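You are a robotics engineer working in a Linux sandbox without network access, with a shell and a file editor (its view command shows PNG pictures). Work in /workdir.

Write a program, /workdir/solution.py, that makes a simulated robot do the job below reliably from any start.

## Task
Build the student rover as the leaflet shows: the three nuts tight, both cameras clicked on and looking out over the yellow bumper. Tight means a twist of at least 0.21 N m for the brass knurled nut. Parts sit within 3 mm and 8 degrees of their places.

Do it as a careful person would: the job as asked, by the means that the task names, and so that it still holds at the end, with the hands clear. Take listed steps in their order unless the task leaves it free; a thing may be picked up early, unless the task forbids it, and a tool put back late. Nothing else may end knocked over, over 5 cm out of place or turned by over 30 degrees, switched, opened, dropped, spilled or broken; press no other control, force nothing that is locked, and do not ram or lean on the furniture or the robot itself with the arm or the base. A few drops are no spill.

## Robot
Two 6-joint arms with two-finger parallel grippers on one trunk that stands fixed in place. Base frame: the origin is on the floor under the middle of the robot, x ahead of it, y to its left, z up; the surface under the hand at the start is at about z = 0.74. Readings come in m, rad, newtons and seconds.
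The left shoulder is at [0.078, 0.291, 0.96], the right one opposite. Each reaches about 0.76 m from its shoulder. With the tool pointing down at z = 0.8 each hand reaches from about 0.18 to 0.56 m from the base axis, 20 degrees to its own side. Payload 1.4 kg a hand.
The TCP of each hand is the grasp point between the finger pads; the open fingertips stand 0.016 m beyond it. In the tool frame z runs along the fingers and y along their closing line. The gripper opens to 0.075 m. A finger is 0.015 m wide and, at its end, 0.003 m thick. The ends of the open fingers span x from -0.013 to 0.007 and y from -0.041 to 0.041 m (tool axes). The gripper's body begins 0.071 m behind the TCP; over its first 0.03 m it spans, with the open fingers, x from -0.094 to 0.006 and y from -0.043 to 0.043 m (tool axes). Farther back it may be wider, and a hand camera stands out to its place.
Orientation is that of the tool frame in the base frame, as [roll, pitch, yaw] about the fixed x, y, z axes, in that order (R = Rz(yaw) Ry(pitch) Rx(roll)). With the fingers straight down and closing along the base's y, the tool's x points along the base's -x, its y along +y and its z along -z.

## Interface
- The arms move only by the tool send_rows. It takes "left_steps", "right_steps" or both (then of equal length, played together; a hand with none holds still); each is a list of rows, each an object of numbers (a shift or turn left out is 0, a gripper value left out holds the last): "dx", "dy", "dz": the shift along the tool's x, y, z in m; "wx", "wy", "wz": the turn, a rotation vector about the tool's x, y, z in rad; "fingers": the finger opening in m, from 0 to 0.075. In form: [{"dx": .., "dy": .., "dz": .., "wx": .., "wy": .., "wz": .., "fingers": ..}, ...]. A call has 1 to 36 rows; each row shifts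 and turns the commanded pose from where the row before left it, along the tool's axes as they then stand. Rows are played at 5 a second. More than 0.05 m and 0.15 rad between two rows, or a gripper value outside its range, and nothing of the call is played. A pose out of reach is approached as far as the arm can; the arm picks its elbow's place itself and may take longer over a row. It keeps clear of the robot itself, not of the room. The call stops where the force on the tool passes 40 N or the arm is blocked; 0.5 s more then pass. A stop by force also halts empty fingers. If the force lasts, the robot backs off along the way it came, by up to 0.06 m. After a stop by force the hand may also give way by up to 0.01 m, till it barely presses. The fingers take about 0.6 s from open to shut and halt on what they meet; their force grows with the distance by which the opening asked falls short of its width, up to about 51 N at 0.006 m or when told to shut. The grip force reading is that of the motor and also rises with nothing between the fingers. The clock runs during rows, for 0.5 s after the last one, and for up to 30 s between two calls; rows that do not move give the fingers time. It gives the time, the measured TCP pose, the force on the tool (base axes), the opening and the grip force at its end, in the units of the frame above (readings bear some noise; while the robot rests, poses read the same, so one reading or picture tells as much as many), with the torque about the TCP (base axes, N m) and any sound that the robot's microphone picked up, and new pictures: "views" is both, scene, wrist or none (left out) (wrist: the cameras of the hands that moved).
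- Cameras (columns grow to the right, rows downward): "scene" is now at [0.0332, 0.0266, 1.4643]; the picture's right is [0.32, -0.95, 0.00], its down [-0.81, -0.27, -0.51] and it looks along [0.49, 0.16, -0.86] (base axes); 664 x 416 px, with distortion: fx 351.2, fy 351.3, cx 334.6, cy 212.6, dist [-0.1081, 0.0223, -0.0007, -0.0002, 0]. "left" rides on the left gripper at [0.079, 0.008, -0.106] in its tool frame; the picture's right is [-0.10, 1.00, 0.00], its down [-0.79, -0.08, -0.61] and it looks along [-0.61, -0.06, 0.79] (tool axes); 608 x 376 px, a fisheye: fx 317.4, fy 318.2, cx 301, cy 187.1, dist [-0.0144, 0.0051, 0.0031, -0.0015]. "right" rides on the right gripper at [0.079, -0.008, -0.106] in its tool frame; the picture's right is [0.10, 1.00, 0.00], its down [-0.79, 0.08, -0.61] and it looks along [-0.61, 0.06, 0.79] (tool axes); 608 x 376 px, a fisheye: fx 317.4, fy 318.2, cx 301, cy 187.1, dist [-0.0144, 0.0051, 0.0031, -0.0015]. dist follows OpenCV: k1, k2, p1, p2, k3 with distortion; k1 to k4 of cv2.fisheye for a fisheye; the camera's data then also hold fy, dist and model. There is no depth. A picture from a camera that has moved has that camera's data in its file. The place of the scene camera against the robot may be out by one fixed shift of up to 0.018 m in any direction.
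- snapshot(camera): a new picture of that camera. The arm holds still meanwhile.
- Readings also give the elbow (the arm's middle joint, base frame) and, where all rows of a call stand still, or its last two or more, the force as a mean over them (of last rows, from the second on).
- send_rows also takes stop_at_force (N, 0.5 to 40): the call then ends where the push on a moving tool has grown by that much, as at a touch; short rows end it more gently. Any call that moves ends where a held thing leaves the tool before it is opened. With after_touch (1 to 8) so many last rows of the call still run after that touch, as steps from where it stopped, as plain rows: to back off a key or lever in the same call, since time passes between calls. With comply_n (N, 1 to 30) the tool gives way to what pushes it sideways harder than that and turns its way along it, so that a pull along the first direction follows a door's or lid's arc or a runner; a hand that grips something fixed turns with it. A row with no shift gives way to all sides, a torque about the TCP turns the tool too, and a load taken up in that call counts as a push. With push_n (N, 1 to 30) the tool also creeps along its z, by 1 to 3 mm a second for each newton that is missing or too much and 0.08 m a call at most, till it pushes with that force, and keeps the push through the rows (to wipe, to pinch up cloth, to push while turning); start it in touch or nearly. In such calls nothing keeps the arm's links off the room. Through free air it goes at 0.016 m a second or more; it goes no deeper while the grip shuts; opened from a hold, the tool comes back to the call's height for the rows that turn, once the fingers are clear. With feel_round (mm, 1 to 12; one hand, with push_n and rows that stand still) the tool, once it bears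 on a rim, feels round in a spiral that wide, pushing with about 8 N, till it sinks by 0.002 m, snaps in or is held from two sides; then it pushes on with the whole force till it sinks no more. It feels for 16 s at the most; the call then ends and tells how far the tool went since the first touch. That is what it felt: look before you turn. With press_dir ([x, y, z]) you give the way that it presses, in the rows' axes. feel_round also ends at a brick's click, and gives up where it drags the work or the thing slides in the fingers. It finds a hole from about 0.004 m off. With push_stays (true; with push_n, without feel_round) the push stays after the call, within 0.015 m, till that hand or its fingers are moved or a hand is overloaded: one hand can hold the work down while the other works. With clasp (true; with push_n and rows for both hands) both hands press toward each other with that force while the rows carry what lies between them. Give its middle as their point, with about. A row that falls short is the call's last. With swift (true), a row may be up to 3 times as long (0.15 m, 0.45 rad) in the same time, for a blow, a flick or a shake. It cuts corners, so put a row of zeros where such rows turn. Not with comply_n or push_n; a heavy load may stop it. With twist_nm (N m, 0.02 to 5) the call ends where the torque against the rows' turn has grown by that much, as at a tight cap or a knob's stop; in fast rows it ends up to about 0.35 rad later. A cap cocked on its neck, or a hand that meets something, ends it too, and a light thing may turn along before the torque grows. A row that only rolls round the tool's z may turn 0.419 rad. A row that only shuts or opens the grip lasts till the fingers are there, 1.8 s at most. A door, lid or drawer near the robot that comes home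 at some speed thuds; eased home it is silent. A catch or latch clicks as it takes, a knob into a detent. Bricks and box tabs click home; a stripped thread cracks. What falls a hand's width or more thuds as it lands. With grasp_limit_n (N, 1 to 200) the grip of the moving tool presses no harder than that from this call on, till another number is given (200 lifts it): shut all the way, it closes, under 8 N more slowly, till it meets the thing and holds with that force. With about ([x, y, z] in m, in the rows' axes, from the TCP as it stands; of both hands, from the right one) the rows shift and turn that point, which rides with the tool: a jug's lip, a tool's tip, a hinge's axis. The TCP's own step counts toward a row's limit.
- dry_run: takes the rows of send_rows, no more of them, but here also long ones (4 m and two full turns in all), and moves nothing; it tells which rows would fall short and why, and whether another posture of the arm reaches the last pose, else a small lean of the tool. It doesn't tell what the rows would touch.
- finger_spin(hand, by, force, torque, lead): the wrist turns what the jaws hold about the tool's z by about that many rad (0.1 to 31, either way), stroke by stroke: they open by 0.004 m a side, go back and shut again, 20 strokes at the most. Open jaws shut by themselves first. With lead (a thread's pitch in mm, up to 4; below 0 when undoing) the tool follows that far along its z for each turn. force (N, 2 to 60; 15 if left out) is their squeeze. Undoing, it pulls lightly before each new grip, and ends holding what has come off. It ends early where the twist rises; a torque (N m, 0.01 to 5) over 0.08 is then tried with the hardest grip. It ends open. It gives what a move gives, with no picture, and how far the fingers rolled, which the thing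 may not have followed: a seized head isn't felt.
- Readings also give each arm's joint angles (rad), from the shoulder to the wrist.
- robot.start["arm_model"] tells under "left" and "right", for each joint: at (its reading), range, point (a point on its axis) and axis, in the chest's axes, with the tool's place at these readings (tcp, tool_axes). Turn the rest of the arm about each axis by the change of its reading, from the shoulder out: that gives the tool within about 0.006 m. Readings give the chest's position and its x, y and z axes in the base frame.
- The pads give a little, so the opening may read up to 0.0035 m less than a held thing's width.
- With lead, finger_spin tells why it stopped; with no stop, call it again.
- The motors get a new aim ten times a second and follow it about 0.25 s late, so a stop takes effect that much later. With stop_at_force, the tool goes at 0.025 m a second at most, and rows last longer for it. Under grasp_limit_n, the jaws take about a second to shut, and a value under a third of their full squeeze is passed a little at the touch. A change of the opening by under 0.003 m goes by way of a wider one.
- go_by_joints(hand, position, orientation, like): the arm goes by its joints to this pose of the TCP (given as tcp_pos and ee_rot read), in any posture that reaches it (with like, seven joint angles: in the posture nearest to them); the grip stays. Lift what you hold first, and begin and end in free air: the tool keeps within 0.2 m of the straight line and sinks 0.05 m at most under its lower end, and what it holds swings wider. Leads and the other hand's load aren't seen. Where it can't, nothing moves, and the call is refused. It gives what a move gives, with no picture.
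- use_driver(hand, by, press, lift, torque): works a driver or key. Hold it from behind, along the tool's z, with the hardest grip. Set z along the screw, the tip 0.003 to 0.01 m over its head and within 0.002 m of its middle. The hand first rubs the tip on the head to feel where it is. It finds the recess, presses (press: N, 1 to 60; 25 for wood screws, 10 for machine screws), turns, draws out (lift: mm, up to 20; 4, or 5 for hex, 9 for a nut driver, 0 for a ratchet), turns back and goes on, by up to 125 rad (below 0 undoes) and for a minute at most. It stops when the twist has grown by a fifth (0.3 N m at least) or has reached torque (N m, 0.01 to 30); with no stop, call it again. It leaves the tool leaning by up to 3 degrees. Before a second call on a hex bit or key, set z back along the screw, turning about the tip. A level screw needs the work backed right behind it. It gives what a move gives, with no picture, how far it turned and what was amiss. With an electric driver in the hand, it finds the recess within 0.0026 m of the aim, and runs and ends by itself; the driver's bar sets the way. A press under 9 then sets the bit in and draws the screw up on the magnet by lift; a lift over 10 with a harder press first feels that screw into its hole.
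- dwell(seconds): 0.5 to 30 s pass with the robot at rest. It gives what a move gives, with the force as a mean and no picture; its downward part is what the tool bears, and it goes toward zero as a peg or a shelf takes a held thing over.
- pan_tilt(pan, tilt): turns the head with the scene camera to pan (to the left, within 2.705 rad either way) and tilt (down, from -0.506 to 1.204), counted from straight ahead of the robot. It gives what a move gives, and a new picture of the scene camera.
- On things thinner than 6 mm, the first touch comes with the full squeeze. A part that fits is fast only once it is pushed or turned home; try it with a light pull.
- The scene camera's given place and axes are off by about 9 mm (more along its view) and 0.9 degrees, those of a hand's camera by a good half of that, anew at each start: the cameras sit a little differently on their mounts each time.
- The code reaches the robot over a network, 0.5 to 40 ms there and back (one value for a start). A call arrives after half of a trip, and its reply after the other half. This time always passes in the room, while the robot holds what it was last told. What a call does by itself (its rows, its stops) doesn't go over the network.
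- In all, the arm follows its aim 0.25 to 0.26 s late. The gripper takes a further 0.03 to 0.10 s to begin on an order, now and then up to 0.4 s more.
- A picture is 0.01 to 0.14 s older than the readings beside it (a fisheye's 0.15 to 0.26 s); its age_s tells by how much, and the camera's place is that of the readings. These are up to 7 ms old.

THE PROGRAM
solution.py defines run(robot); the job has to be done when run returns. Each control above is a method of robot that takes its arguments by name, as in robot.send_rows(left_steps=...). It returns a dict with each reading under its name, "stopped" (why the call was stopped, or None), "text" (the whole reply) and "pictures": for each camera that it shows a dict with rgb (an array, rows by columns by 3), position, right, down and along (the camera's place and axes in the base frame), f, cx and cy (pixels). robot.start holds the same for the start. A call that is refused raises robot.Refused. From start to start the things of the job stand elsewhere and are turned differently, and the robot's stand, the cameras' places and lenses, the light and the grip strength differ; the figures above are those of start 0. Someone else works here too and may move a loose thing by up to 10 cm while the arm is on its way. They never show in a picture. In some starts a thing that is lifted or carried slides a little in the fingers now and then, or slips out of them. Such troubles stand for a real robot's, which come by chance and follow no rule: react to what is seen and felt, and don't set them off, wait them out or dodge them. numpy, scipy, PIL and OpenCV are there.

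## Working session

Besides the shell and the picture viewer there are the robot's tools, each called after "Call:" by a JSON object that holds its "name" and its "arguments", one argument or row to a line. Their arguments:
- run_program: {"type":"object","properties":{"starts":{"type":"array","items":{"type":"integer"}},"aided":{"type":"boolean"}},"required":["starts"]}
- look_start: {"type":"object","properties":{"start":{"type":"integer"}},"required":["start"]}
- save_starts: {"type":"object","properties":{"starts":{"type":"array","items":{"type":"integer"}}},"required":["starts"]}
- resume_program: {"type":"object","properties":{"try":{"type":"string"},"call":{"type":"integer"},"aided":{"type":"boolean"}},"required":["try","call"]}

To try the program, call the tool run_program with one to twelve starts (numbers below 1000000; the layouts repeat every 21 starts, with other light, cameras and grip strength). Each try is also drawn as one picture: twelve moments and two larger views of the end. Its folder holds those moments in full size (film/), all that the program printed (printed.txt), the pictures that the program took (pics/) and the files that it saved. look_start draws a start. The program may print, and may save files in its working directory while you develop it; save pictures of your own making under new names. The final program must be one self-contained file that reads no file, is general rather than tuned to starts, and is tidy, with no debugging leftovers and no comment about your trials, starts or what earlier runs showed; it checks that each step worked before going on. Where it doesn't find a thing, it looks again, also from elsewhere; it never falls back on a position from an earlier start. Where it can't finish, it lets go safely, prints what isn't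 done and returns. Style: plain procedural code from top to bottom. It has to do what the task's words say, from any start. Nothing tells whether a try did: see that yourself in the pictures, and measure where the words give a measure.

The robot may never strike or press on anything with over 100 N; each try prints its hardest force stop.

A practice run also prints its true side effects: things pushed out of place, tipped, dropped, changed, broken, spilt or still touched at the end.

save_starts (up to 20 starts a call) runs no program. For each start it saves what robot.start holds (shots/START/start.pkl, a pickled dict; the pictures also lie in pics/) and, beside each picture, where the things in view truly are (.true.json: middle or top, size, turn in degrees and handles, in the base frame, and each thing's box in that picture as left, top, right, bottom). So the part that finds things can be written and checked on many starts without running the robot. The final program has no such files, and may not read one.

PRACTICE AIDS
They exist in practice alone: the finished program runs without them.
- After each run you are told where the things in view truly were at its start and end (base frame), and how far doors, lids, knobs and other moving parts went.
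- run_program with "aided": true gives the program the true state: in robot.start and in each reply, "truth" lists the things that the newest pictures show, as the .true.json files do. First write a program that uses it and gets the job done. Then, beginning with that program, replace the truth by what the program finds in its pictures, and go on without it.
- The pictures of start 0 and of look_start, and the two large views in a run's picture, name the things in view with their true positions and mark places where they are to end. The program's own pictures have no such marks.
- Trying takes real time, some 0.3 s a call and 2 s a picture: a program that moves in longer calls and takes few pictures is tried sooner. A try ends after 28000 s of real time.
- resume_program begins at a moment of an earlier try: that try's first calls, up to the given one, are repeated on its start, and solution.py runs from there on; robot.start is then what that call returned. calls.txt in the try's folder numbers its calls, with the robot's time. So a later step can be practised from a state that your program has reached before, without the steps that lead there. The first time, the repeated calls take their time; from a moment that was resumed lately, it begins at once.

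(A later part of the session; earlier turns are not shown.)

```bash
cd /workdir && cat mk.sh && wc -l src/* dev/hooks.py && cat dev/x1.py dev/x6.py && cat dev/hooks.py
```

```text
#!/bin/sh
# usage: mk.sh experiment
cd /workdir; cat src/*.py dev/hooks.py dev/$1.py > solution.py; python3 -m py_compile solution.py
   91 src/a_geom.py
   60 src/b_arm.py
  173 src/c_shape.py
  460 src/d_see.py
  256 src/e_move.py
  171 src/f_look.py
  179 src/g_plan.py
  500 src/h_work.py
   62 dev/hooks.py
 1952 total
experiment=final_run
def experiment(robot):
    r=random.Random(int(abs(robot.start['left_tcp_pos'][2])*1e4)+int(robot.start['pictures']['scene']['rgb'].sum()))
    names=[n for n,_ in STEPS]
    for n in r.sample(names,3): DROPS[n]=r.uniform(.01,.3)
    note('DROPS',DROPS)
    final_run(robot)

# ---- dev hooks
import pickle, time, traceback
REC=[]
def _state(): return dict(POSE=dict(POSE),PARENT=dict(PARENT),BIAS=dict(BIAS),DRIFT=dict(DRIFT),LIVE={k:v for k,v in LIVE.items() if k not in('robot','pictures','truth','arm_model')})
def _thin(v):
    d={k:x for k,x in v.items() if k not in('rgb','smooth')}; d['sum']=int(np.asarray(v['rgb'],np.int64).sum()); return d
def note(*a):
    s=' '.join(str(np.round(x,2)) if isinstance(x,(float,np.ndarray,np.floating)) else str(x) for x in a)
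    REC.append(dict(what='note',text=s,t=LIVE.get('time_s'),call=_calls[0]))
_calls=[0]
_as_view=as_view
def as_view(p,c):
    v=_as_view(p,c); v['call']=_calls[0]; return v
class _Robot:
    def __init__(s,r): s._r=r; s.start=r.start; s.Refused=r.Refused
    def __getattr__(s,n):
        def f(**k):
            _calls[0]+=1; r=getattr(s._r,n)(**k)
            if n!='snapshot': REC.append(dict(what='call',name=n,call=_calls[0],opts={a:b for a,b in k.items() if 'steps' not in a},aim=dict(AIM),reply={a:b for a,b in r.items() if a!='pictures'}))
            elif 'truth' in r: REC.append(dict(what='truth',truth=r['truth'],call=_calls[0]))
            return r
        return f
def _wrap(n,views=False):
    f=globals()[n]
    def g(*a,**k):
        e=dict(what=n,args=(([_thin(v) for v in a[0]],)+a[1:] if views else a),kw=k,before=_state(),call=_calls[0],t=LIVE.get('time_s'))
        try:
            e['result']=f(*a,**k); return e['result']
        finally:
            e['after']=_state(); REC.append(e)
    globals()[n]=g
_find=find
def find(view,name,*a,**k):
    e=dict(what='find',args=([_thin(view)],name)+a,kw=k,before=_state(),call=_calls[0]); e['result']=_find(view,name,*a,**k); e['after']=_state(); REC.append(e); return e['result']
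_wrap('measure',True); _wrap('take_bearings'); _wrap('steer'); _wrap('trim')
_SAVE=('POSE','PARENT','BIAS','DRIFT','AIM','LEAD','KICK',"SIGHTS","FITTED","LOST","UPSET","MISHAPS")
def checkpoint(tag):
    import copy
    REC.append(dict(what='check',tag=tag,call=_calls[0],state=copy.deepcopy({k:globals()[k] for k in _SAVE}))); note('CHECK',tag,'cpu',round(time.process_time()),'real',round(time.time()-_t0))
def restore(robot,st):
    for k,v in st.items(): globals()[k].clear(); globals()[k].update(v)
    LIVE['robot']=robot; take_in(robot.start)
final_run=run
def run(robot):
    global _t0
    _t0=time.time(); np.set_printoptions(suppress=True,linewidth=200,precision=2)
    try: experiment(_Robot(robot))
    except BaseException as err: note('CRASH',[(f.name,f.lineno) for f in traceback.extract_tb(err.__traceback__)][2:],repr(err))
    checkpoint('end'); pickle.dump(REC,open('rec.pkl','wb'))
import random
DROPS={}
_steer=steer
def steer(hand,path,*a,**k):
    name=held(hand)
    if name in DROPS and traceback.extract_stack()[-2].name=='travel':
        P=np.array([links(hand,q)[0][:3,3] for q in [joints(hand)]+list(path)]); d=np.cumsum(norm(np.diff(P,axis=0),axis=1))
        n=min(len(path),1+int((d<DROPS.pop(name)).sum()))
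        _steer(hand,path[:n],False); note('DROP',name,place(name)[:3,3]*1e3)
        play(hand,[],fingers=opening(hand)+.01,rest=3); lose(name,True)
        raise Trouble('dropped on purpose')
    return _steer(hand,path,*a,**k)
```

```bash
cd /workdir && cat src/h_work.py
```

```text
# ---------------------------------------------------------------- finding things again

def look_at(point, yaw, distance):
    """Show a point to a hand's camera, from about this heading and so many mm off; returns the view, or None."""
    tools = [pose(None, point) @ pointing(yaw + aside, pitch) @ shift(z=-distance - more)
             for aside in (0, 18, -18, 36, -36) for pitch in (20, 32, 45, 5) for more in (0, 40) if pitch > 5 or distance > 100]
    (cost, index), hand = min((easiest(hand, tools, .01, cKDTree(obstacles(*HANDS)), hand_points(hand, OPEN)), hand)
                              for hand in HANDS if not held(hand))
    if cost == np.inf:
        return None
    park(HANDS[hand == 'left'])
    travel(hand, tools[index], fingers=OPEN)
    view = snap(hand)
    measure([view], [name for name in neighbours(hand, 9) if norm(POSE[name][:2, 3] - point[:2]) > .005])
    return view


def seek(name, hints):
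    """Search the table with the hands' cameras, first at the poses hinted at and where the thing was last."""
    spots = [T[:2, 3] for T in hints] + [LOST[name]] + list(np.mgrid[.36:.55:.18, -.12:.5:.2].reshape(2, -1).T)
    spots[len(hints):] = sorted(spots[len(hints):], key=lambda spot: norm(spot - LOST[name]))
    for spot in spots:
        views = []
        for yaw in (-60, 60, 0):
            view = look_at(on_surface([spot], name)[0], yaw, 170)
            views += [keep_for_search(view, f'look {yaw}')] if view else []
        park_both()
        found = recognise(views, name, spot, hints + [place('base') @ seat for part, seat in STEPS if part == name])
        note('SEEK', name, spot, len(views), found, evidence(views, [name]), agreement(views, [name]), POSE[name][:3, 3] * 1e3, lean(POSE[name]))
        if found:
            attach(name, 'base' if name != 'base' and norm(gap(POSE['base'], POSE[name])[:2]) < .095 else None)
            return
        lose(name, True)
    raise Trouble(f'the {kind_of(name)} was not found')


def take_stock(needed):
    """Look at the table with the arms out of the way, and find again what is no longer in its place."""
    park_both()
    scene = snap('scene')
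    for name in loose_things():
        before = POSE[name]
        fit([scene], things(name), flat(name, 1.5, 1), 12)
        gone = evidence([scene], things(name)) < -1
        POSE[name] = before
        if gone:
            lose(name, lean(before) > 20)
    for name in sorted(LOST, key=lambda name: name in UPSET):
        found = find_on_table(scene, name)
        note('REFIND', name, found, name in UPSET, (POSE[name][:2, 3] - LOST[name]) * 1e3)
        if name in UPSET or not found and name in (needed, 'base', 'rack'):
            hints = [POSE[name]] * found
            lose(name, True)
            seek(name, hints)
        elif not found:
            POSE[name] = standing(*LOST[name])
        UPSET.discard(name)
        del LOST[name]


def face(view, name):
    """Fit a part to the view both ways round and keep the better; returns by how much evidence it is better."""
    best = {}
    for start in [POSE[name] @ shift(x) for x in (0, 9, -9)]:
        for way in (0, 1, 0):
            POSE[name] = start
            fit([view], [name], flat(name, 5, 4), 60)
            best[way] = max(best.get(way, (-np.inf,)), (evidence([view], [name]), POSE[name]), key=lambda one: one[0])
            start = POSE[name] @ turn(z=180)
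    POSE[name] = best[int(best[1][0] > best[0][0])][1]
    return abs(best[1][0] - best[0][0])


def inspect(name):
    """Look at a part from one side after another, till its lenses or ports tell which way it faces."""
    start = POSE[name]
    for side in (0, 70, -70):
        view = look_at(carry(start, middle_of(kind_of(name))), (heading(start) + 90) % 180 - 90 + side, 70)
        lead = face(view, name) if view else 0
        note('inspect', name, view and view['frame'], lead, view and agreement([view], [name]), heading(POSE[name]))
        if lead > 4 and agreement([view], [name]) > .52:
            return
        POSE[name] = start
    raise Trouble(f'the {kind_of(name)} is not where it was')


# ---------------------------------------------------------------- picking

def in_hand(hand):
    return inv(POSE[hand]) @ place(held(hand))


def approach(hand, name, grip, width):
    """Put the open fingers round a part."""
    root, T, narrow = chain(name)[-1], place(name) @ grip, gape(place(name), width)
    sure = .25 if kind_of(name) == 'nut' else .33 if MISHAPS[name] else .5 if root in PLATES else .6
    cramped = clearance(cKDTree(obstacles(name, *HANDS)), raised(T, .022), hand_points(hand, OPEN)) < .004
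    travel(hand, raised(T, .04), fingers=narrow if cramped else OPEN)
    for height in (.022, 0):
        view = snap(hand)
        measure([view], neighbours(hand) + [root])
        fit([view], things(root), flat(root, 9, 4), 150)
        measure([view], neighbours(hand) + [root], guesses=0)
        note('pick look', name, agreement([view], [name]), agreement([view], things(root)), DRIFT[hand] * 1e3)
        if agreement([view], [name]) < .25 or agreement([view], things(root)) < sure:
            raise Trouble(f'the {kind_of(name)} is not where it was')
        T = raised(place(name) @ grip, height)
        slide(hand, T, .012, fingers=None if height else narrow, rest=1)
        trim(hand, reach_for(hand, T), T[:3, 3], (1.5, 1.5, 4, 3, 3, 4) if height else (.8, .8, 1.2, 1.2, 1.2, 3), 6)
    note('at grip', gap(T, POSE[hand]) * 1e3)


def pick(hand, name, grip, width, start):
    """Grip a part and lift it; start is its pose, as turned for this grip."""
    attach(name, PARENT.get(name), inv(place(PARENT.get(name))) @ start)
    approach(hand, name, grip, width)
    lift = max(40, PARTS[kind_of(name)]['entry'] + 12) if PARENT[name] == 'base' else 40
    play(hand, [slack(hand)], fingers=width + .003, rest=1)
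    play(hand, [], fingers=0, rest=4, grasp_limit_n=200)
    view = snap(hand)
    attach(name, None)
    measure([view], neighbours(hand, 7) + [name], {name: upright(name, within(1.5, 1.5, .1, .7, .7, 3))})
    note('gripped', opening(hand) * 1e3, LIVE[hand + '_gripper_force'], agreement([view], [name]), twist(inv(grip) @ inv(place(name)) @ POSE[hand]) * 1e3)
    if not -.0035 < opening(hand) - width < .002 or opening(hand) < .0008:
        raise Trouble(f'the fingers missed the {kind_of(name)}')
    attach('grip#' + hand, hand, shift(z=8))
    attach(name, 'grip#' + hand)
    withdraw(hand, lift)


def look_at_load(hands, roots, loose=None):
    """Measure the part that the first of the hands holds against the things on roots."""
    name, frame = held(hands[0]), 'grip#' + hands[0]
    views = [snap(hand) for hand in hands]
    measure(views, roots + [name], {frame: within(.7, .3, .7, .5, 1.2, .5), **(loose or {})})
    note('load', agreement(views, [name]), agreement(views, things('base')), tally(views, things('base'))[1], twist(shift(z=-8) @ POSE[frame]) * 1e3)
    return views


def open_up(hand, width=None):
    play(hand, [slack(hand)], rest=1)
    play(hand, [], fingers=width or opening(hand) + .013, rest=2)


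def let_go(hand, parent):
    open_up(hand)
    attach(held(hand), parent)


def set_down(hand, spot):
    name = held(hand)
    travel(hand, raised(spot @ inv(in_hand(hand)), .025))
    look_at_load([hand], neighbours(hand))
    slide(hand, raised(spot @ inv(in_hand(hand)), -.003), .008, free_air=False)
    let_go(hand, None)
    hinge = np.cross(spot[:3, 2], (0, 0, 1))
    tipping = radians((lean(spot) + 45) % 90 - 45) * hinge / (norm(hinge) + 1e-6)
    T = moved(spot, gap(spot, POSE[name]) * (1, 1, 0, 0, 0, 1) + np.append(np.zeros(3), tipping))
    POSE[name] = raised(T, TABLE - bottom(kind_of(name), T))
    withdraw(hand, 40)
    if norm(tipping) > radians(15):
        lose(name, True)


def put_aside(hand):
    """Lay what the hand holds on a free part of the table."""
    kind = kind_of(held(hand))
    spots = [T for spot in free_places(held(hand), [np.eye(4)] + rests(kind)[1:]) for T in spins(kind, spot)]
    cost, index = easiest(hand, [T @ inv(in_hand(hand)) for T in spots], .04, cKDTree(obstacles(*HANDS)),
                          hand_points(hand, opening(hand) + .013))
    if cost == np.inf:
        raise Trouble(f'there is no room to put the {kind} aside')
    set_down(hand, spots[index])


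def fetch(name, seat):
    """Take a part into the left hand, so that it can go to its seat."""
    if kind_of(name) in ('computer', 'black camera', 'white camera') and name in loose_things() and lean(POSE[name]) < 3:
        inspect(name)
    for _ in range(6):
        hand, grip, width, start, spot = next_move(name, seat)
        park(HANDS[hand == 'left'])
        pick(hand, name, grip, width, start)
        if spot is None:
            return
        set_down(hand, spot)
        if name in LOST:
            take_stock(name)
    raise Trouble(f'no grip takes the {kind_of(name)} to its place')


# ---------------------------------------------------------------- fitting

FITTED = set()  # the parts that are known to be in their places
WATCHED = ('top deck', 'black camera', 'crossbar', 'white camera')  # these hide their seats from the left hand
THREAD = 1.25  # mm per turn
TIGHT = 0.43  # N m as read; of this, up to 0.15 is the wrist's own friction


def tool_over(seat, height):
    """The left tool's pose that holds its part so many mm over the seat."""
    return place('base') @ seat @ shift(z=height) @ inv(in_hand('left'))


def offset(name, seat):
    """How far a part is from its seat, in mm."""
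    return gap(place('base') @ seat, place(name))[:3] / MM


def watch(seat, entry):
    """Bring the right hand's camera to look at a seat from the side."""
    x, y, z = (place('base') @ seat)[:3, 3]
    tree = cKDTree(obstacles('right'))
    for aside in np.arange(.25, .42, .03):
        T = standing(x - .1, POSE['base'][1, 3] - aside, 0, max(.97, z + entry * MM + .07)) @ pointing(66, 38)
        T = tool_at('right', overhead('right', T, T[2, 3]))
        if tree.query(carry(T, hand_points('right', OPEN)[::5]))[0].min() > .08:
            break
    travel('right', T)


def line_up(name, seat, eyes):
    """Steer the part by sight till it hangs just over where it enters; returns the joints' way in from there."""
    part = PARTS[kind_of(name)]
    down = np.eye(6)[1] * MM / (norm((place(name)[:3, 3] - FOOT['left'])[:2]) - .02)
    for count in range(7):
        views = look_at_load(eyes, ['base'])
        if evidence(views, things('base')) < -5:
            raise Trouble('the rover is not where it was')
        touch = reach_for('left', tool_over(seat, part['entry']))
        note('hover', count, offset(name, seat) - (0, 0, part['entry']), gap(place('base') @ seat, place(name))[3:] * 57.3)
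        if count == 0:
            steer('left', [joints('left') * (1 - s) + (touch - 6 * down) * s for s in eased(1)])
        if trim('left', touch - 5 * down, place(name)[:3, 3], part['tolerance'], 3, .005) == 0 and count:
            break
        play('left', [], rest=1)
    start = joints('left')
    start[1] = touch[1]
    return [start + down * mm for mm in (-2, 0, 2)]


def swing(seat, angle, sink=0.0, pace=7.5, **options):
    """Turn the left hand about the upright through a seat."""
    axis, start = place('base') @ seat, POSE['left']
    steer('left', [reach_for('left', axis @ turn(z=angle * s) @ shift(z=-sink * s) @ inv(axis) @ start)
                   for s in eased(abs(angle) / pace)], free_air=False, rest=1, **options)


def enter(name, seat, eyes):
    """Lower the part into or onto what takes it; returns whether it went in."""
    kind, entry = kind_of(name), PARTS[kind_of(name)]['entry']
    path = line_up(name, seat, eyes)
    T = moved(tool_at('left', path[-1]), DRIFT['left'])
    steer('left', path + line('left', T, raised(T, -min(9, entry - 2) * MM), .005), free_air=False, rest=2)
    look_at_load(eyes, ['base'])
    note('ENGAGE', name, offset(name, seat) - (0, 0, entry), LIVE['left_contact_force'])
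    if kind == 'nut':
        if offset(name, seat)[2] < entry / 2:
            return False
        tree = surroundings(name, place(name))
        swing(seat, -sweep(place('base') @ seat @ shift(z=entry), inv(in_hand('left')), tree, -1), 4)
        slide('left', raised(POSE['left'], .006), free_air=False, rest=2)
        look_at_load(eyes, ['base'])
        note('PULL', offset(name, seat), LIVE['left_contact_force'])
    *aside, height = offset(name, seat)
    return norm(aside) < 4 and height < entry - (-2 if kind == 'nut' else 1.5 if 'camera' in kind else 4)


def draw_off(name, seat):
    """Raise the held part till it is clear of the rover; if it is caught there, leave it rather than drag the rover."""
    before, up = POSE['left'][2, 3], PARTS[kind_of(name)]['entry'] + 2 - offset(name, seat)[2]
    withdraw('left', 12)
    note('draw off', (POSE['left'][2, 3] - before) * 1e3)
    if POSE['left'][2, 3] < before + 4 * MM:
        let_go('left', 'base')
        up = 25
    withdraw('left', max(2, up))


def insert(name, seat):
    """Carry the held part to its seat and get it started there.

    Returns the seat as turned for this grip, and the hands whose cameras look at it.
    """
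    kind, entry, goal = kind_of(name), PARTS[kind_of(name)]['entry'], place('base') @ seat
    tree = surroundings(name, goal)
    cost, goal = way_to_fit(kind, goal, 8, inv(in_hand('left')), opening('left') - .003, tree, caution=.45)
    note('insert', cost)
    if cost == np.inf:
        put_aside('left')
        raise Trouble(f'the {kind} sat badly in the fingers')
    seat = inv(place('base')) @ goal
    for attempt in range(3):
        eyes = HANDS if attempt or MISHAPS[name] or kind in WATCHED else HANDS[:1]
        travel('left', tool_over(seat, entry + 14))
        if len(eyes) > 1:
            watch(seat, entry)
        if enter(name, seat, eyes):
            return seat, eyes
        draw_off(name, seat)
        if not held('left'):
            break
    raise Trouble(f'the {kind} did not go in')


def push_home(name, seat):
    """Lower a started part onto its seat, press it on and let it go."""
    kind = kind_of(name)
    lowest = SLIDE if kind == 'short post' else -2
    slide('left', tool_over(seat, lowest), .008, free_air=False, rest=2)
    if 'camera' in kind:
        for force in (10, 15, 20, 26, 32):
            if not HEARD & {'snap', 'click'}:
                press('left', place(name)[:3, 3], force)
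                note('PRESS', force, offset(name, seat), LIVE['left_contact_force'], HEARD)
        if not HEARD & {'snap', 'click'}:
            raise Trouble(f'the {kind} did not click on')
        FITTED.add(name)
    elif lowest <= 0:
        press('left', place(name)[:3, 3], 8)
    let_go('left', 'base')
    POSE[name] = seat
    withdraw('left', 15, 20)


def at_seat(name, seat):
    misses = [twist(inv(T) @ POSE[name]) for T in spins(kind_of(name), seat)]
    return PARENT.get(name) == 'base' and any(norm(x[:3]) < 3 * MM and norm(x[3:]) < radians(6.5) for x in misses)


def check_seat(name, seat, eyes):
    """See that a part sits in its place; in doubt, the right hand takes a second look."""
    for second in (False, True):
        if second:
            watch(seat, 0)
        POSE[name] = seat
        views = [snap(hand) for hand in (HANDS if second else eyes)]
        measure(views, ['base'], {name: within(1, 1, 2, 1, 1, 1)})
        note('SEATED', name, agreement(views, [name]), offset(name, seat), twist(inv(seat) @ POSE[name])[3:] * 57.3)
        if agreement(views, [name]) > .33 and at_seat(name, seat):
            POSE[name] = seat
            return FITTED.add(name)
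    lose(name, True)
    raise Trouble(f'the {kind_of(name)} does not sit in its place')


def stroke(seat, span, height):
    """Turn the nut by span degrees, in short steps once it is nearly down; returns whether it has got tight."""
    step = (height - .8) / THREAD * 360
    play('left', [slack('left')], fingers=0, rest=4, grasp_limit_n=25 if step > 13 else 200)
    while span > 0:
        if opening('left') < .023:
            open_up('left', .04)
            raise Trouble('the fingers missed the nut')
        step = min(span, max(13, step))
        swing(seat, -step, step / 360 * THREAD, grasp_limit_n=25 if step > 13 else 200)
        note('end', round(step), LIVE['left_ft_torque'][2], LIVE['left_gripper_force'], opening('left') * 1e3, LIVE['left_contact_force'])
        if LIVE['left_ft_torque'][2] > TIGHT:
            return True
        span, step = span - step, 0
    return False


def grip_for_turning(name, seat, tree):
    """Have the open fingers round a started nut so that they can turn it well; returns that grip."""
    nut = place(name)
    ways = [(*way_to_fit('nut', nut, 12, grip, width, tree), grip, width) for _, grip, width in PARTS['nut']['holds']]
    cost, goal, grip, width = min(ways, key=lambda way: way[0])
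    now = shift(z=11) @ pose((inv(nut) @ POSE['left'])[:3, :3]) @ shift(z=-10)
    note('turning', cost, way_to_fit('nut', nut, 12, now, width, tree)[0], 180 - lean(grip), 180 - lean(now))
    if norm(gap(nut @ now, POSE['left'])[:3]) < .015 and way_to_fit('nut', nut, 12, now, width, tree)[0] <= cost + 1.2:
        return now
    POSE[name] = inv(place('base')) @ goal
    withdraw('left', 15, 20)
    approach('left', name, grip, width)
    return inv(nut) @ goal @ grip


def tighten(name, seat):
    """Screw down a started nut, stroke by stroke, till it is tight."""
    height = np.clip((bottom('nut', POSE[name]) - seat[2, 3]) / MM, 0, 8)
    POSE[name] = seat @ shift(z=height)
    tree = surroundings(name, place(name))
    grip = grip_for_turning(name, seat, tree)
    left, right = (sweep(place('base') @ seat @ shift(z=4), grip, tree, sense) for sense in (1, -1))
    span = np.clip(left + right, 20, 150)
    first = (left - right + span) / 2
    for _ in range(9 * 360 // span):
        POSE[name] = seat @ shift(z=height)
        now = heading(inv(place(name)) @ POSE['left'] @ inv(grip))
        steer('left', [reach_for('left', place(name) @ turn(z=now + (first - now) * s) @ grip)
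                       for s in eased(abs(first - now) / 7.5)], free_air=False)
        settle('left')
        view = snap('left')
        measure([view], ['base'], {name: within(.3, .3, 1, .5, .5, 1)})
        height, T = np.clip(offset(name, seat)[2], 0, 8), place(name) @ turn(z=first) @ grip
        note('stroke', span, offset(name, seat), agreement([view], [name]), agreement([view], things('base')), gap(T, POSE['left']) * 1e3)
        if agreement([view], [name]) < .22 or evidence([view], things('base')) < 0:
            raise Trouble('the nut is not where it was')
        trim('left', reach_for('left', T), place(name)[:3, 3], (2, 2.5, 2, 3, 3, 15), 6)
        tight = stroke(seat, span, height) and height < 1.5
        if 'crack' in HEARD:
            break
        FITTED.update([name] * bool(tight))
        open_up('left', .04)
        if tight:
            POSE[name] = seat
            return withdraw('left', 15, 20)
        height = max(0, height - span / 360 * THREAD)
    raise Trouble('the nut does not get tight')


def install(name, seat):
    """Do one step of the leaflet, or what is left of it."""
    kind = kind_of(name)
    if kind == 'nut' and PARENT.get(name) == 'base' and norm(offset(name, seat)[:2]) < 4:
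        return tighten(name, seat)
    if at_seat(name, seat) and 'camera' not in kind:
        POSE[name] = seat
        return FITTED.add(name)
    if held('left') != name:
        fetch(name, seat)
    checkpoint('picked ' + name)
    HEARD.clear()
    seat, eyes = insert(name, seat)
    if kind == 'nut':
        let_go('left', 'base')
        park('right')
        tighten(name, seat)
    else:
        push_home(name, seat)
        if name not in FITTED:
            check_seat(name, seat, eyes)
        park('right')
    checkpoint('put ' + name)


# ---------------------------------------------------------------- the job

def get_clear():
    """After a mishap, open the empty hands and raise both, drawing a held part off the rover."""
    for hand in HANDS:
        play(hand, [slack(hand)], rest=5)
        if opening(hand) < .0008 and held(hand):
            lose(held(hand), True)
        if held(hand) in FITTED:
            attach(held(hand), 'base')
        name = held(hand)
        if not name:
            open_up(hand)
        if name and hand == 'left' and norm(offset(name, dict(STEPS)[name])[:2]) < 8:
            draw_off(name, dict(STEPS)[name])
        elif POSE[hand][2, 3] < 1.08:
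            withdraw(hand, 25)


def see_through(name, seat):
    """Try a step till it has worked, taking stock after each mishap."""
    for attempt in range(6):
        try:
            if attempt:
                get_clear()
            for hand in filter(held, HANDS if attempt > 1 else ['right']):
                take_stock(None)
                put_aside(hand)
            if attempt > 1 and name not in FITTED:
                lose(name, True)
            if attempt or LOST:
                take_stock(name)
            if name not in FITTED:
                install(name, seat)
            return
        except (Trouble, LIVE['robot'].Refused) as trouble:
            print(f'{kind_of(name)}: {trouble}')
            MISHAPS[name] += 1
            note('TROUBLE', name, trouble, [f.name for f in traceback.extract_tb(trouble.__traceback__)][2:])
    raise Trouble(f'the {kind_of(name)} could not be fitted')


def run(robot):
    try:
        survey(robot)
        take_stock(None)
        checkpoint('survey')
        for name, seat in STEPS:
            see_through(name, seat)
    except (Trouble, robot.Refused) as trouble:
        print(f'Stopping: {trouble}')
    try:
        if len(FITTED) < len(STEPS):
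            get_clear()
        for hand in filter(held, HANDS):
            put_aside(hand)
        park_both()
    except (Trouble, robot.Refused) as trouble:
        print(f'The hands are not clear: {trouble}')
    missing = [kind_of(name) for name, _ in STEPS if name not in FITTED]
    print(f'Not done: {", ".join(missing)}' if missing else 'The rover is built.')
```

```bash
cd /workdir && cat src/a_geom.py src/b_arm.py src/c_shape.py
```

```text
"""Builds the student rover as its leaflet shows.

The head camera finds the parts. The hand cameras measure them by fitting models of their edges, which also
calibrates the arms. Each part is then picked, lined up over its place by sight, put in and checked.
"""
import collections
import functools
import itertools
from math import acos, asin, atan2, cos, degrees, hypot, pi, radians, sin

import cv2
import numpy as np
from scipy.linalg import block_diag
from scipy.optimize import least_squares
from scipy.spatial import ConvexHull, cKDTree
from scipy.spatial.transform import Rotation

MM = 0.001
TABLE = 0.74
HANDS = ('left', 'right')
norm = np.linalg.norm


class Trouble(Exception):
    """A step did not work."""


# ---------------------------------------------------------------- poses

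def pose(R=None, p=(0, 0, 0)):
    T = np.eye(4)
    if R is not None:
        T[:3, :3] = R
    T[:3, 3] = p
    return T


def inv(T):
    return pose(T[:3, :3].T, -T[:3, :3].T @ T[:3, 3])


def carry(T, points):
    return np.asarray(points, float) @ T[:3, :3].T + T[:3, 3]


def shift(x=0, y=0, z=0):
    """A shift in mm."""
    return pose(None, (x * MM, y * MM, z * MM))


def turn(x=0, y=0, z=0):
    """A turn by a rotation vector in degrees."""
    return untwist((0, 0, 0, radians(x), radians(y), radians(z)))


def twist(T):
    return np.concatenate([T[:3, 3], Rotation.from_matrix(T[:3, :3]).as_rotvec()])


def untwist(x):
    return pose(cv2.Rodrigues(np.array(x[3:], float))[0], x[:3])


def gap(A, B):
    """Shift and turn that lead from pose A to pose B, in the base's axes."""
    return twist(pose(B[:3, :3] @ A[:3, :3].T, B[:3, 3] - A[:3, 3]))


def moved(T, x):
    return pose(untwist(x)[:3, :3] @ T[:3, :3], T[:3, 3] + x[:3])


def raised(T, height):
    return pose(None, (0, 0, height)) @ T


def heading(T):
    return degrees(atan2(T[1, 0], T[0, 0]))


def lean(T):
    return degrees(acos(max(-1, min(1, T[2, 2]))))


def standing(x, y, yaw=0, z=TABLE):
    return pose(turn(z=yaw)[:3, :3], (x, y, z))


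def pointing(yaw=0, pitch=0):
    """The tool pointing down, then swung forward by pitch toward the heading yaw."""
    return turn(z=yaw) @ turn(y=180 - pitch)


# ---------------------------------------------------------------- arm model

FOOT = {'left': np.array([.06, .3, .96]), 'right': np.array([.06, -.3, .96])}
LINKS = np.array([(0, 0, 0), (.02, 0, 0), (0, 0, .264), (-.06, 0, .245), (0, 0, .074), (0, 0, 0), (.044, 0, .1662)])
AXES = np.eye(3)[[2, 1, 1, 1, 0, 2]]
LOW, HIGH = np.array([-2.5, -1.53, .3, -1.53, -1.53, -2.05]), np.array([2.5, 2.05, 3.05, 1.53, 1.53, 2.05])
SAG = np.array([0, .9, 0, 13, 13, 0]) * 1e-3  # rad per N m of the arm's own weight
STIFFNESS = np.array([80, 80, 80, 10, 10, 10])  # N m per rad by which a command leads its joint
BIAS = {hand: np.zeros(9) for hand in HANDS}  # offsets of the six joints, and of the arm's foot


def links(hand, q):
    """The tool's pose, and the place and axis of each joint."""
    R, p, places, axes = np.eye(3), FOOT[hand], [], []
    for link, axis, angle in zip(LINKS, AXES, q):
        p = p + R @ link
        places.append(p)
        axes.append(R @ axis)
        R = R @ cv2.Rodrigues(axis * angle)[0]
    return pose(R, p + R @ LINKS[6]), np.array(places), np.array(axes)


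def solve(hand, T):
    """Joint angles that put the read tool at T; the elbow is stretched if T is too far."""
    x, y, z = T[:3, 3] - T[:3, :3] @ LINKS[6] - FOOT[hand]
    swing = atan2(y, x)
    R = np.array([[cos(swing), sin(swing), 0], [-sin(swing), cos(swing), 0], [0, 0, 1]]) @ T[:3, :3]
    pitch = atan2(R[0, 2], R[2, 2]) % (2 * pi)
    out, up = hypot(x, y) - LINKS[1, 0] - LINKS[4, 2] * sin(pitch), z - LINKS[4, 2] * cos(pitch)
    a, b, crank = LINKS[2, 2], hypot(*LINKS[3]), atan2(-LINKS[3, 0], LINKS[3, 2])
    bend = acos(max(-1, min(1, (out * out + up * up - a * a - b * b) / (2 * a * b))))
    shoulder = atan2(out, up) - atan2(b * sin(bend), a + b * cos(bend))
    return np.array([swing, shoulder, bend + crank, pitch - shoulder - bend - crank,
                     -asin(max(-1, min(1, R[1, 2]))), atan2(R[1, 0], R[1, 1])])


def leeway(q):
    """How far the joints are from their ends; below zero, the pose is out of reach."""
    return min((q - LOW).min(), (HIGH - q).min())


def weight_torque(hand, q):
    T, places, axes = links(hand, q)
    middles = np.array([places[1:3].mean(0), places[2:4].mean(0), places[4], carry(T, (-.03, 0, -.1))])
    borne = (np.arange(6)[:, None] <= (1, 2, 3, 5)) * np.array([9.8, 9.8, 4.9, 8.8])
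    lever = borne @ middles - borne.sum(1)[:, None] * places
    return axes[:, 1] * lever[:, 0] - axes[:, 0] * lever[:, 1]


def tool_at(hand, q):
    """Where the tool truly is at these joint readings."""
    return pose(None, BIAS[hand][6:]) @ links(hand, q + BIAS[hand][:6] + SAG * weight_torque(hand, q))[0]


def joints_for(hand, T, exact=True):
    """The joint readings at which the tool truly is at T."""
    q = solve(hand, pose(None, -BIAS[hand][6:]) @ T) - BIAS[hand][:6]
    return q - SAG * weight_torque(hand, q - SAG * weight_torque(hand, q)) if exact else q


# ---------------------------------------------------------------- shapes, in mm
# A part's origin is the middle of its underside; lenses, ports and bumper face its -x.

DARK, LIGHT, ANY = (-.58, -.58, -.58), (.58, .58, .58), (0, 0, 0)
BLUE, GREY, RED, YELLOW = (-.72, 0, .69), (-.85, -.2, .5), (.6, -.65, -.45), (.5, .2, -.85)
BEIGE, BLACK, SLATE, SILVER, BRASS = (148, 133, 108), (42, 40, 38), (62, 62, 62), (150, 146, 138), (150, 103, 26)
RODS = ((58, 0), (-30, 75), (-30, -75))
PEGS = (75, 25, -25)
PLATES = ('base', 'rack', 'plywood deck', 'top deck')
STICKS = ('short post', 'long post', 'mast')
ROUND = STICKS + ('nut',)
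EITHER_WAY = ('battery', 'crossbar')


def circle(r, x=0, y=0, n=32):
    a = np.arange(n) * 2 * pi / n
    return np.c_[x + r * np.cos(a), y + r * np.sin(a)]


def oblong(a, b, x=0, y=0, r=0):
    """Outline of an a by b rectangle with corners of radius r."""
    return np.array([(x + sx * (a / 2 - r) + r * cos(t), y + sy * (b / 2 - r) + r * sin(t))
                     for k, (sx, sy) in enumerate(((1, 1), (-1, 1), (-1, -1), (1, -1)))
                     for t in (k + np.linspace(0, 1, 6 if r else 1)) * pi / 2])


def level(outline, z):
    return np.c_[outline, np.full(len(outline), float(z))]


def front(outline, x):
    return level(outline, x)[::-1, [2, 0, 1]]


def prism(outline, z0, z1):
    return np.vstack([level(outline, z0), level(outline, z1)])


def turned(profile, x=0, y=0, n=32):
    return np.vstack([level(circle(r, x, y, n), z) for r, z in profile])


def rounded_box(a, b, z0, z1, r):
    steps = [(r * (1 - cos(t)), r * (1 - sin(t))) for t in np.linspace(0, pi / 2, 4)]
    return np.vstack([prism(oblong(a - 2 * i, b - 2 * i, r=r - i), z0 + k, z1 - k) for i, k in steps])


def solid(points, colour=BLACK, tone=ANY, weight=1.0):
    """A convex body. Its outline counts with this weight; tone tells how its inside differs from the outside."""
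    hull = ConvexHull(np.asarray(points, float) * MM)
    points = hull.points[hull.vertices]
    middle = (points.min(0) + points.max(0)) / 2
    planes = hull.equations[np.unique(hull.equations.round(5), axis=0, return_index=True)[1]]
    return dict(points=points, planes=planes, middle=middle, radius=norm(points - middle, axis=1).max(),
                facets=hull.points[hull.simplices], colour=colour, tone=tone, weight=weight)


def patch(points, colour=BLACK, tone=DARK, weight=1.0):
    """A patch on a surface, given counter-clockwise as seen from outside."""
    points = np.asarray(points, float) * MM
    return dict(points=points, normal=np.linalg.svd(points - points.mean(0))[2][2], colour=colour, tone=tone, weight=weight)


def hole_below(r, y=0):
    return telling(patch(level(circle(r, 0, y), 0), None, weight=0), 1)


def telling(body, weight):
    """Give a body another weight for telling which way up a fallen part lies."""
    return dict(body, telling=weight)


def tray(a, b, x, y, z0, z1, tone=LIGHT):
    """Four chamfered walls round an a by b floor."""
    rings = np.array([level(oblong(a + 2 * out, b + 2 * out, x, y), z)
                      for out, z in ((2.95, z1), (1.25, z1), (.2, z1 - 1.8), (0, z0), (3, z0))])
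    return [solid(np.vstack(rings[:, [i - 1, i]]), SLATE, weight=0) for i in range(4)] + [
        patch(rings[0], None, tone), patch(rings[1], None, -np.array(tone), .5), patch(rings[2], None, DARK, .5)]


def deck(colour, tone):
    half = [(74.3, 31.8), (1.9, 94), (-41.5, 94), (-65.4, 61.6)]
    plate = solid(prism(np.array(half + [(x, -y) for x, y in half]), 0, 6), colour, tone)
    return [plate] + [patch(level(circle(4.9, x, y), 6), None, ANY) for x, y in RODS]


def part_models():
    angles = np.radians(np.linspace(128, 232, 30))
    bumper = np.c_[np.cos(angles), np.sin(angles)] * 110.7
    base = [solid(turned([(106, 4), (109.6, 8), (109.6, 51.8), (106.1, 55)], n=96), BLACK, DARK, .5),
            patch(np.vstack([level(bumper, 21.8), level(bumper[::-1], 45)]), (135, 100, 20), (.75, .55, -.35))]
    base += tray(66.8, 34.8, -12, 32, 55, 66.1) + tray(66.8, 34.8, -12, -32, 55, 66.1)
    base += [solid(turned([(3.9, 55), (3.9, 169.5), (3.2, 171)], x, y), SLATE, weight=.5) for x, y in RODS]
    ply = deck((182, 142, 96), ANY) + tray(48.8, 74.8, -7.8, 0, 6, 17, ANY)
    ply += [patch(level(oblong(54.8, 80.8, -7.8), 6), None), patch(level(oblong(48.8, 74.8, -7.8), 6), None, LIGHT)]
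    top = deck((58, 55, 48), DARK) + tray(24.8, 88.8, -43.9, 0, 6, 12.4)
    for y in (40, -40):
        top += [solid(prism(circle(10, 14, y), 6, 20), SLATE, weight=0),
                patch(level(circle(10, 14, y), 20), None, LIGHT), patch(level(circle(4.45, 14, y), 20))]
    computer = [solid(rounded_box(48, 74, 0, 28, 3.3), SILVER)]
    computer += [patch(level(oblong(32, 3.2, 0, 6.5 * i), 28), (90, 87, 80), weight=.5) for i in range(-4, 5)]
    computer += [patch(front(oblong(13, 7, 6 + 16.7 * i, 19), -24)) for i in (-1, 0, 1)]
    crossbar = [solid(prism(oblong(20, 104, r=10), 0, 13.5), (155, 42, 35), RED),
                telling(solid(turned([(3.5, 13.5), (4, 20), (3.4, 22), (1.6, 23.6)]), SILVER, weight=.3), 2)]
    crossbar += [body for y in (40, -40) for body in (patch(level(circle(4.55, 0, y), 13.5)), hole_below(4.55, y))]
    battery = [solid(rounded_box(65.5, 33.6, 0, 30, 3), (48, 98, 155), BLUE)]
    for side, (a, b) in itertools.product((1, -1), ((7.7, 10.1), (-1, -1), (-6.7, -8.4), (-11, -9.2))):
        letter = np.array([(-12.4, a - .7), (-12.4, a + .7), (-19, b + .7), (-19, b - .7)]) * side
        battery.append(telling(patch(level(letter, 30), None, LIGHT, 0), 1))
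    stereo = [solid(rounded_box(23.8, 88, 0, 26, 3), BLACK, DARK)]
    for y, outer, inner in ((-30.1, 7.15, 4.95), (0, 4.7, 3.1), (30.1, 7.15, 4.95)):
        stereo += [patch(front(circle(outer, y, 15.7), -11.9), SLATE, LIGHT), patch(front(circle(inner, y, 15.7), -11.9))]
    plate = oblong(92.2, 194.3, r=6.3)
    rack = [solid(prism(plate, 0, 14), (100, 98, 98), GREY), patch(level(plate, 14), None, ANY, .01)]
    rack += [solid(prism(circle(3.6, x, y, 8), 14, 28), None, weight=.01) for x in (-26, 26) for y in PEGS]
    return {
        'base': base, 'plywood deck': ply, 'top deck': top, 'computer': computer, 'crossbar': crossbar,
        'battery': battery,
        'nut': [solid(prism(circle(8), 0, 4), BRASS, weight=0), solid(prism(circle(13.37), 4, 16), BRASS, YELLOW),
                patch(level(circle(13.1), 16), None, LIGHT, .5), patch(level(circle(4.6), 16)),
                hole_below(4.6)],
        'white camera': [solid(prism(circle(10.9), 0, 10), BLACK, DARK),
                         solid(rounded_box(26.2, 44.2, 9.9, 34.2, 6.4), (205, 198, 182)),
                         patch(front(circle(5.65, 0, 21.9), -13.1))],
        'black camera': stereo,
        'rack': rack,
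        'short post': [solid(prism(circle(7.9), 0, 40), (22, 22, 20), DARK), patch(level(circle(5.1), 40)),
                       patch(level(circle(7.9), 40), None, LIGHT, .5), hole_below(5.1)],
        'long post': [solid(prism(circle(7.95), 0, 55), (128, 122, 114)), patch(level(circle(4.4), 55)),
                      hole_below(4.4)],
        'mast': [solid(prism(circle(6.47), 12, 82), SILVER),
                 solid(turned([(3.2, 0), (4, 2), (4, 92), (3.2, 94)]), SILVER)]}


def finger_model(side):
    """One finger, in the tool's axes with the fingers shut."""
    outline = [(-33.4, 0, -23.5), (-6.15, 0, 16), (6.5, 0, 16), (6.5, 2.8, 16), (6.5, 7.65, -10.8), (6.5, 24.1, -50.2),
               (6.5, 24.1, -64)]
    sections = [level(np.array([(6.3, .6), (6.3, y), (x, y), (x, .6)]), z)
                for x, y, z in ((-6, 2.7, 16), (-25, 7.5, -11), (-47, 19, -38), (-70, 23.7, -50), (-94, 23.7, -66))]
    pieces = [np.vstack(pair) for pair in zip(sections, sections[1:])] + [prism(oblong(100, 24, -44, 12), -66, -55)]
    return [patch(np.array(outline) * (1, side, 1))] + [solid(piece * (1, side, 1), weight=0) for piece in pieces]


def stalk_model(side):
    """A hand's camera and the bar that carries it."""
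    bar = np.vstack([front(oblong(11, 11, y * side, z), x) for x, y, z in ((-15, 2, -120), (85, 8.5, -115))])
    return [solid(bar), solid(prism(oblong(28, 23, 85, 8.5 * side), -128, -99))]


MODEL = part_models()
MODEL.update({
    'finger+': finger_model(1), 'finger-': finger_model(-1),
    'palm': [solid(prism(oblong(100, 86, -44), -90, -62), weight=0),
             solid(prism(circle(29, -44, 0, 12), -195, -90), weight=0)],
    'left stalk': stalk_model(1), 'right stalk': stalk_model(-1)})


def skin(bodies, spacing):
    """Points all over the surface of the bodies."""
    points = []
    for a, b, c in np.vstack([body['facets'] for body in bodies if 'facets' in body]):
        a, b, c = min((a, b, c), (b, c, a), (c, a, b), key=lambda t: norm(t[1] - t[2]))
        across = np.linspace(b, c, 2 + int(1.5 * norm(c - b) / spacing))
        points.append(np.linspace(a, across, 2 + int(1.5 * norm(b - a) / spacing)).reshape(-1, 3))
    points = np.vstack(points)
    points = points[np.argsort(-norm(points - points.mean(0), axis=1))]
    return points[np.unique((points / spacing).round() @ (1, 1e3, 1e6), return_index=True)[1]]


SKIN = {kind: skin(bodies, (7 if kind == 'palm' else 4) * MM) for kind, bodies in MODEL.items()}
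```

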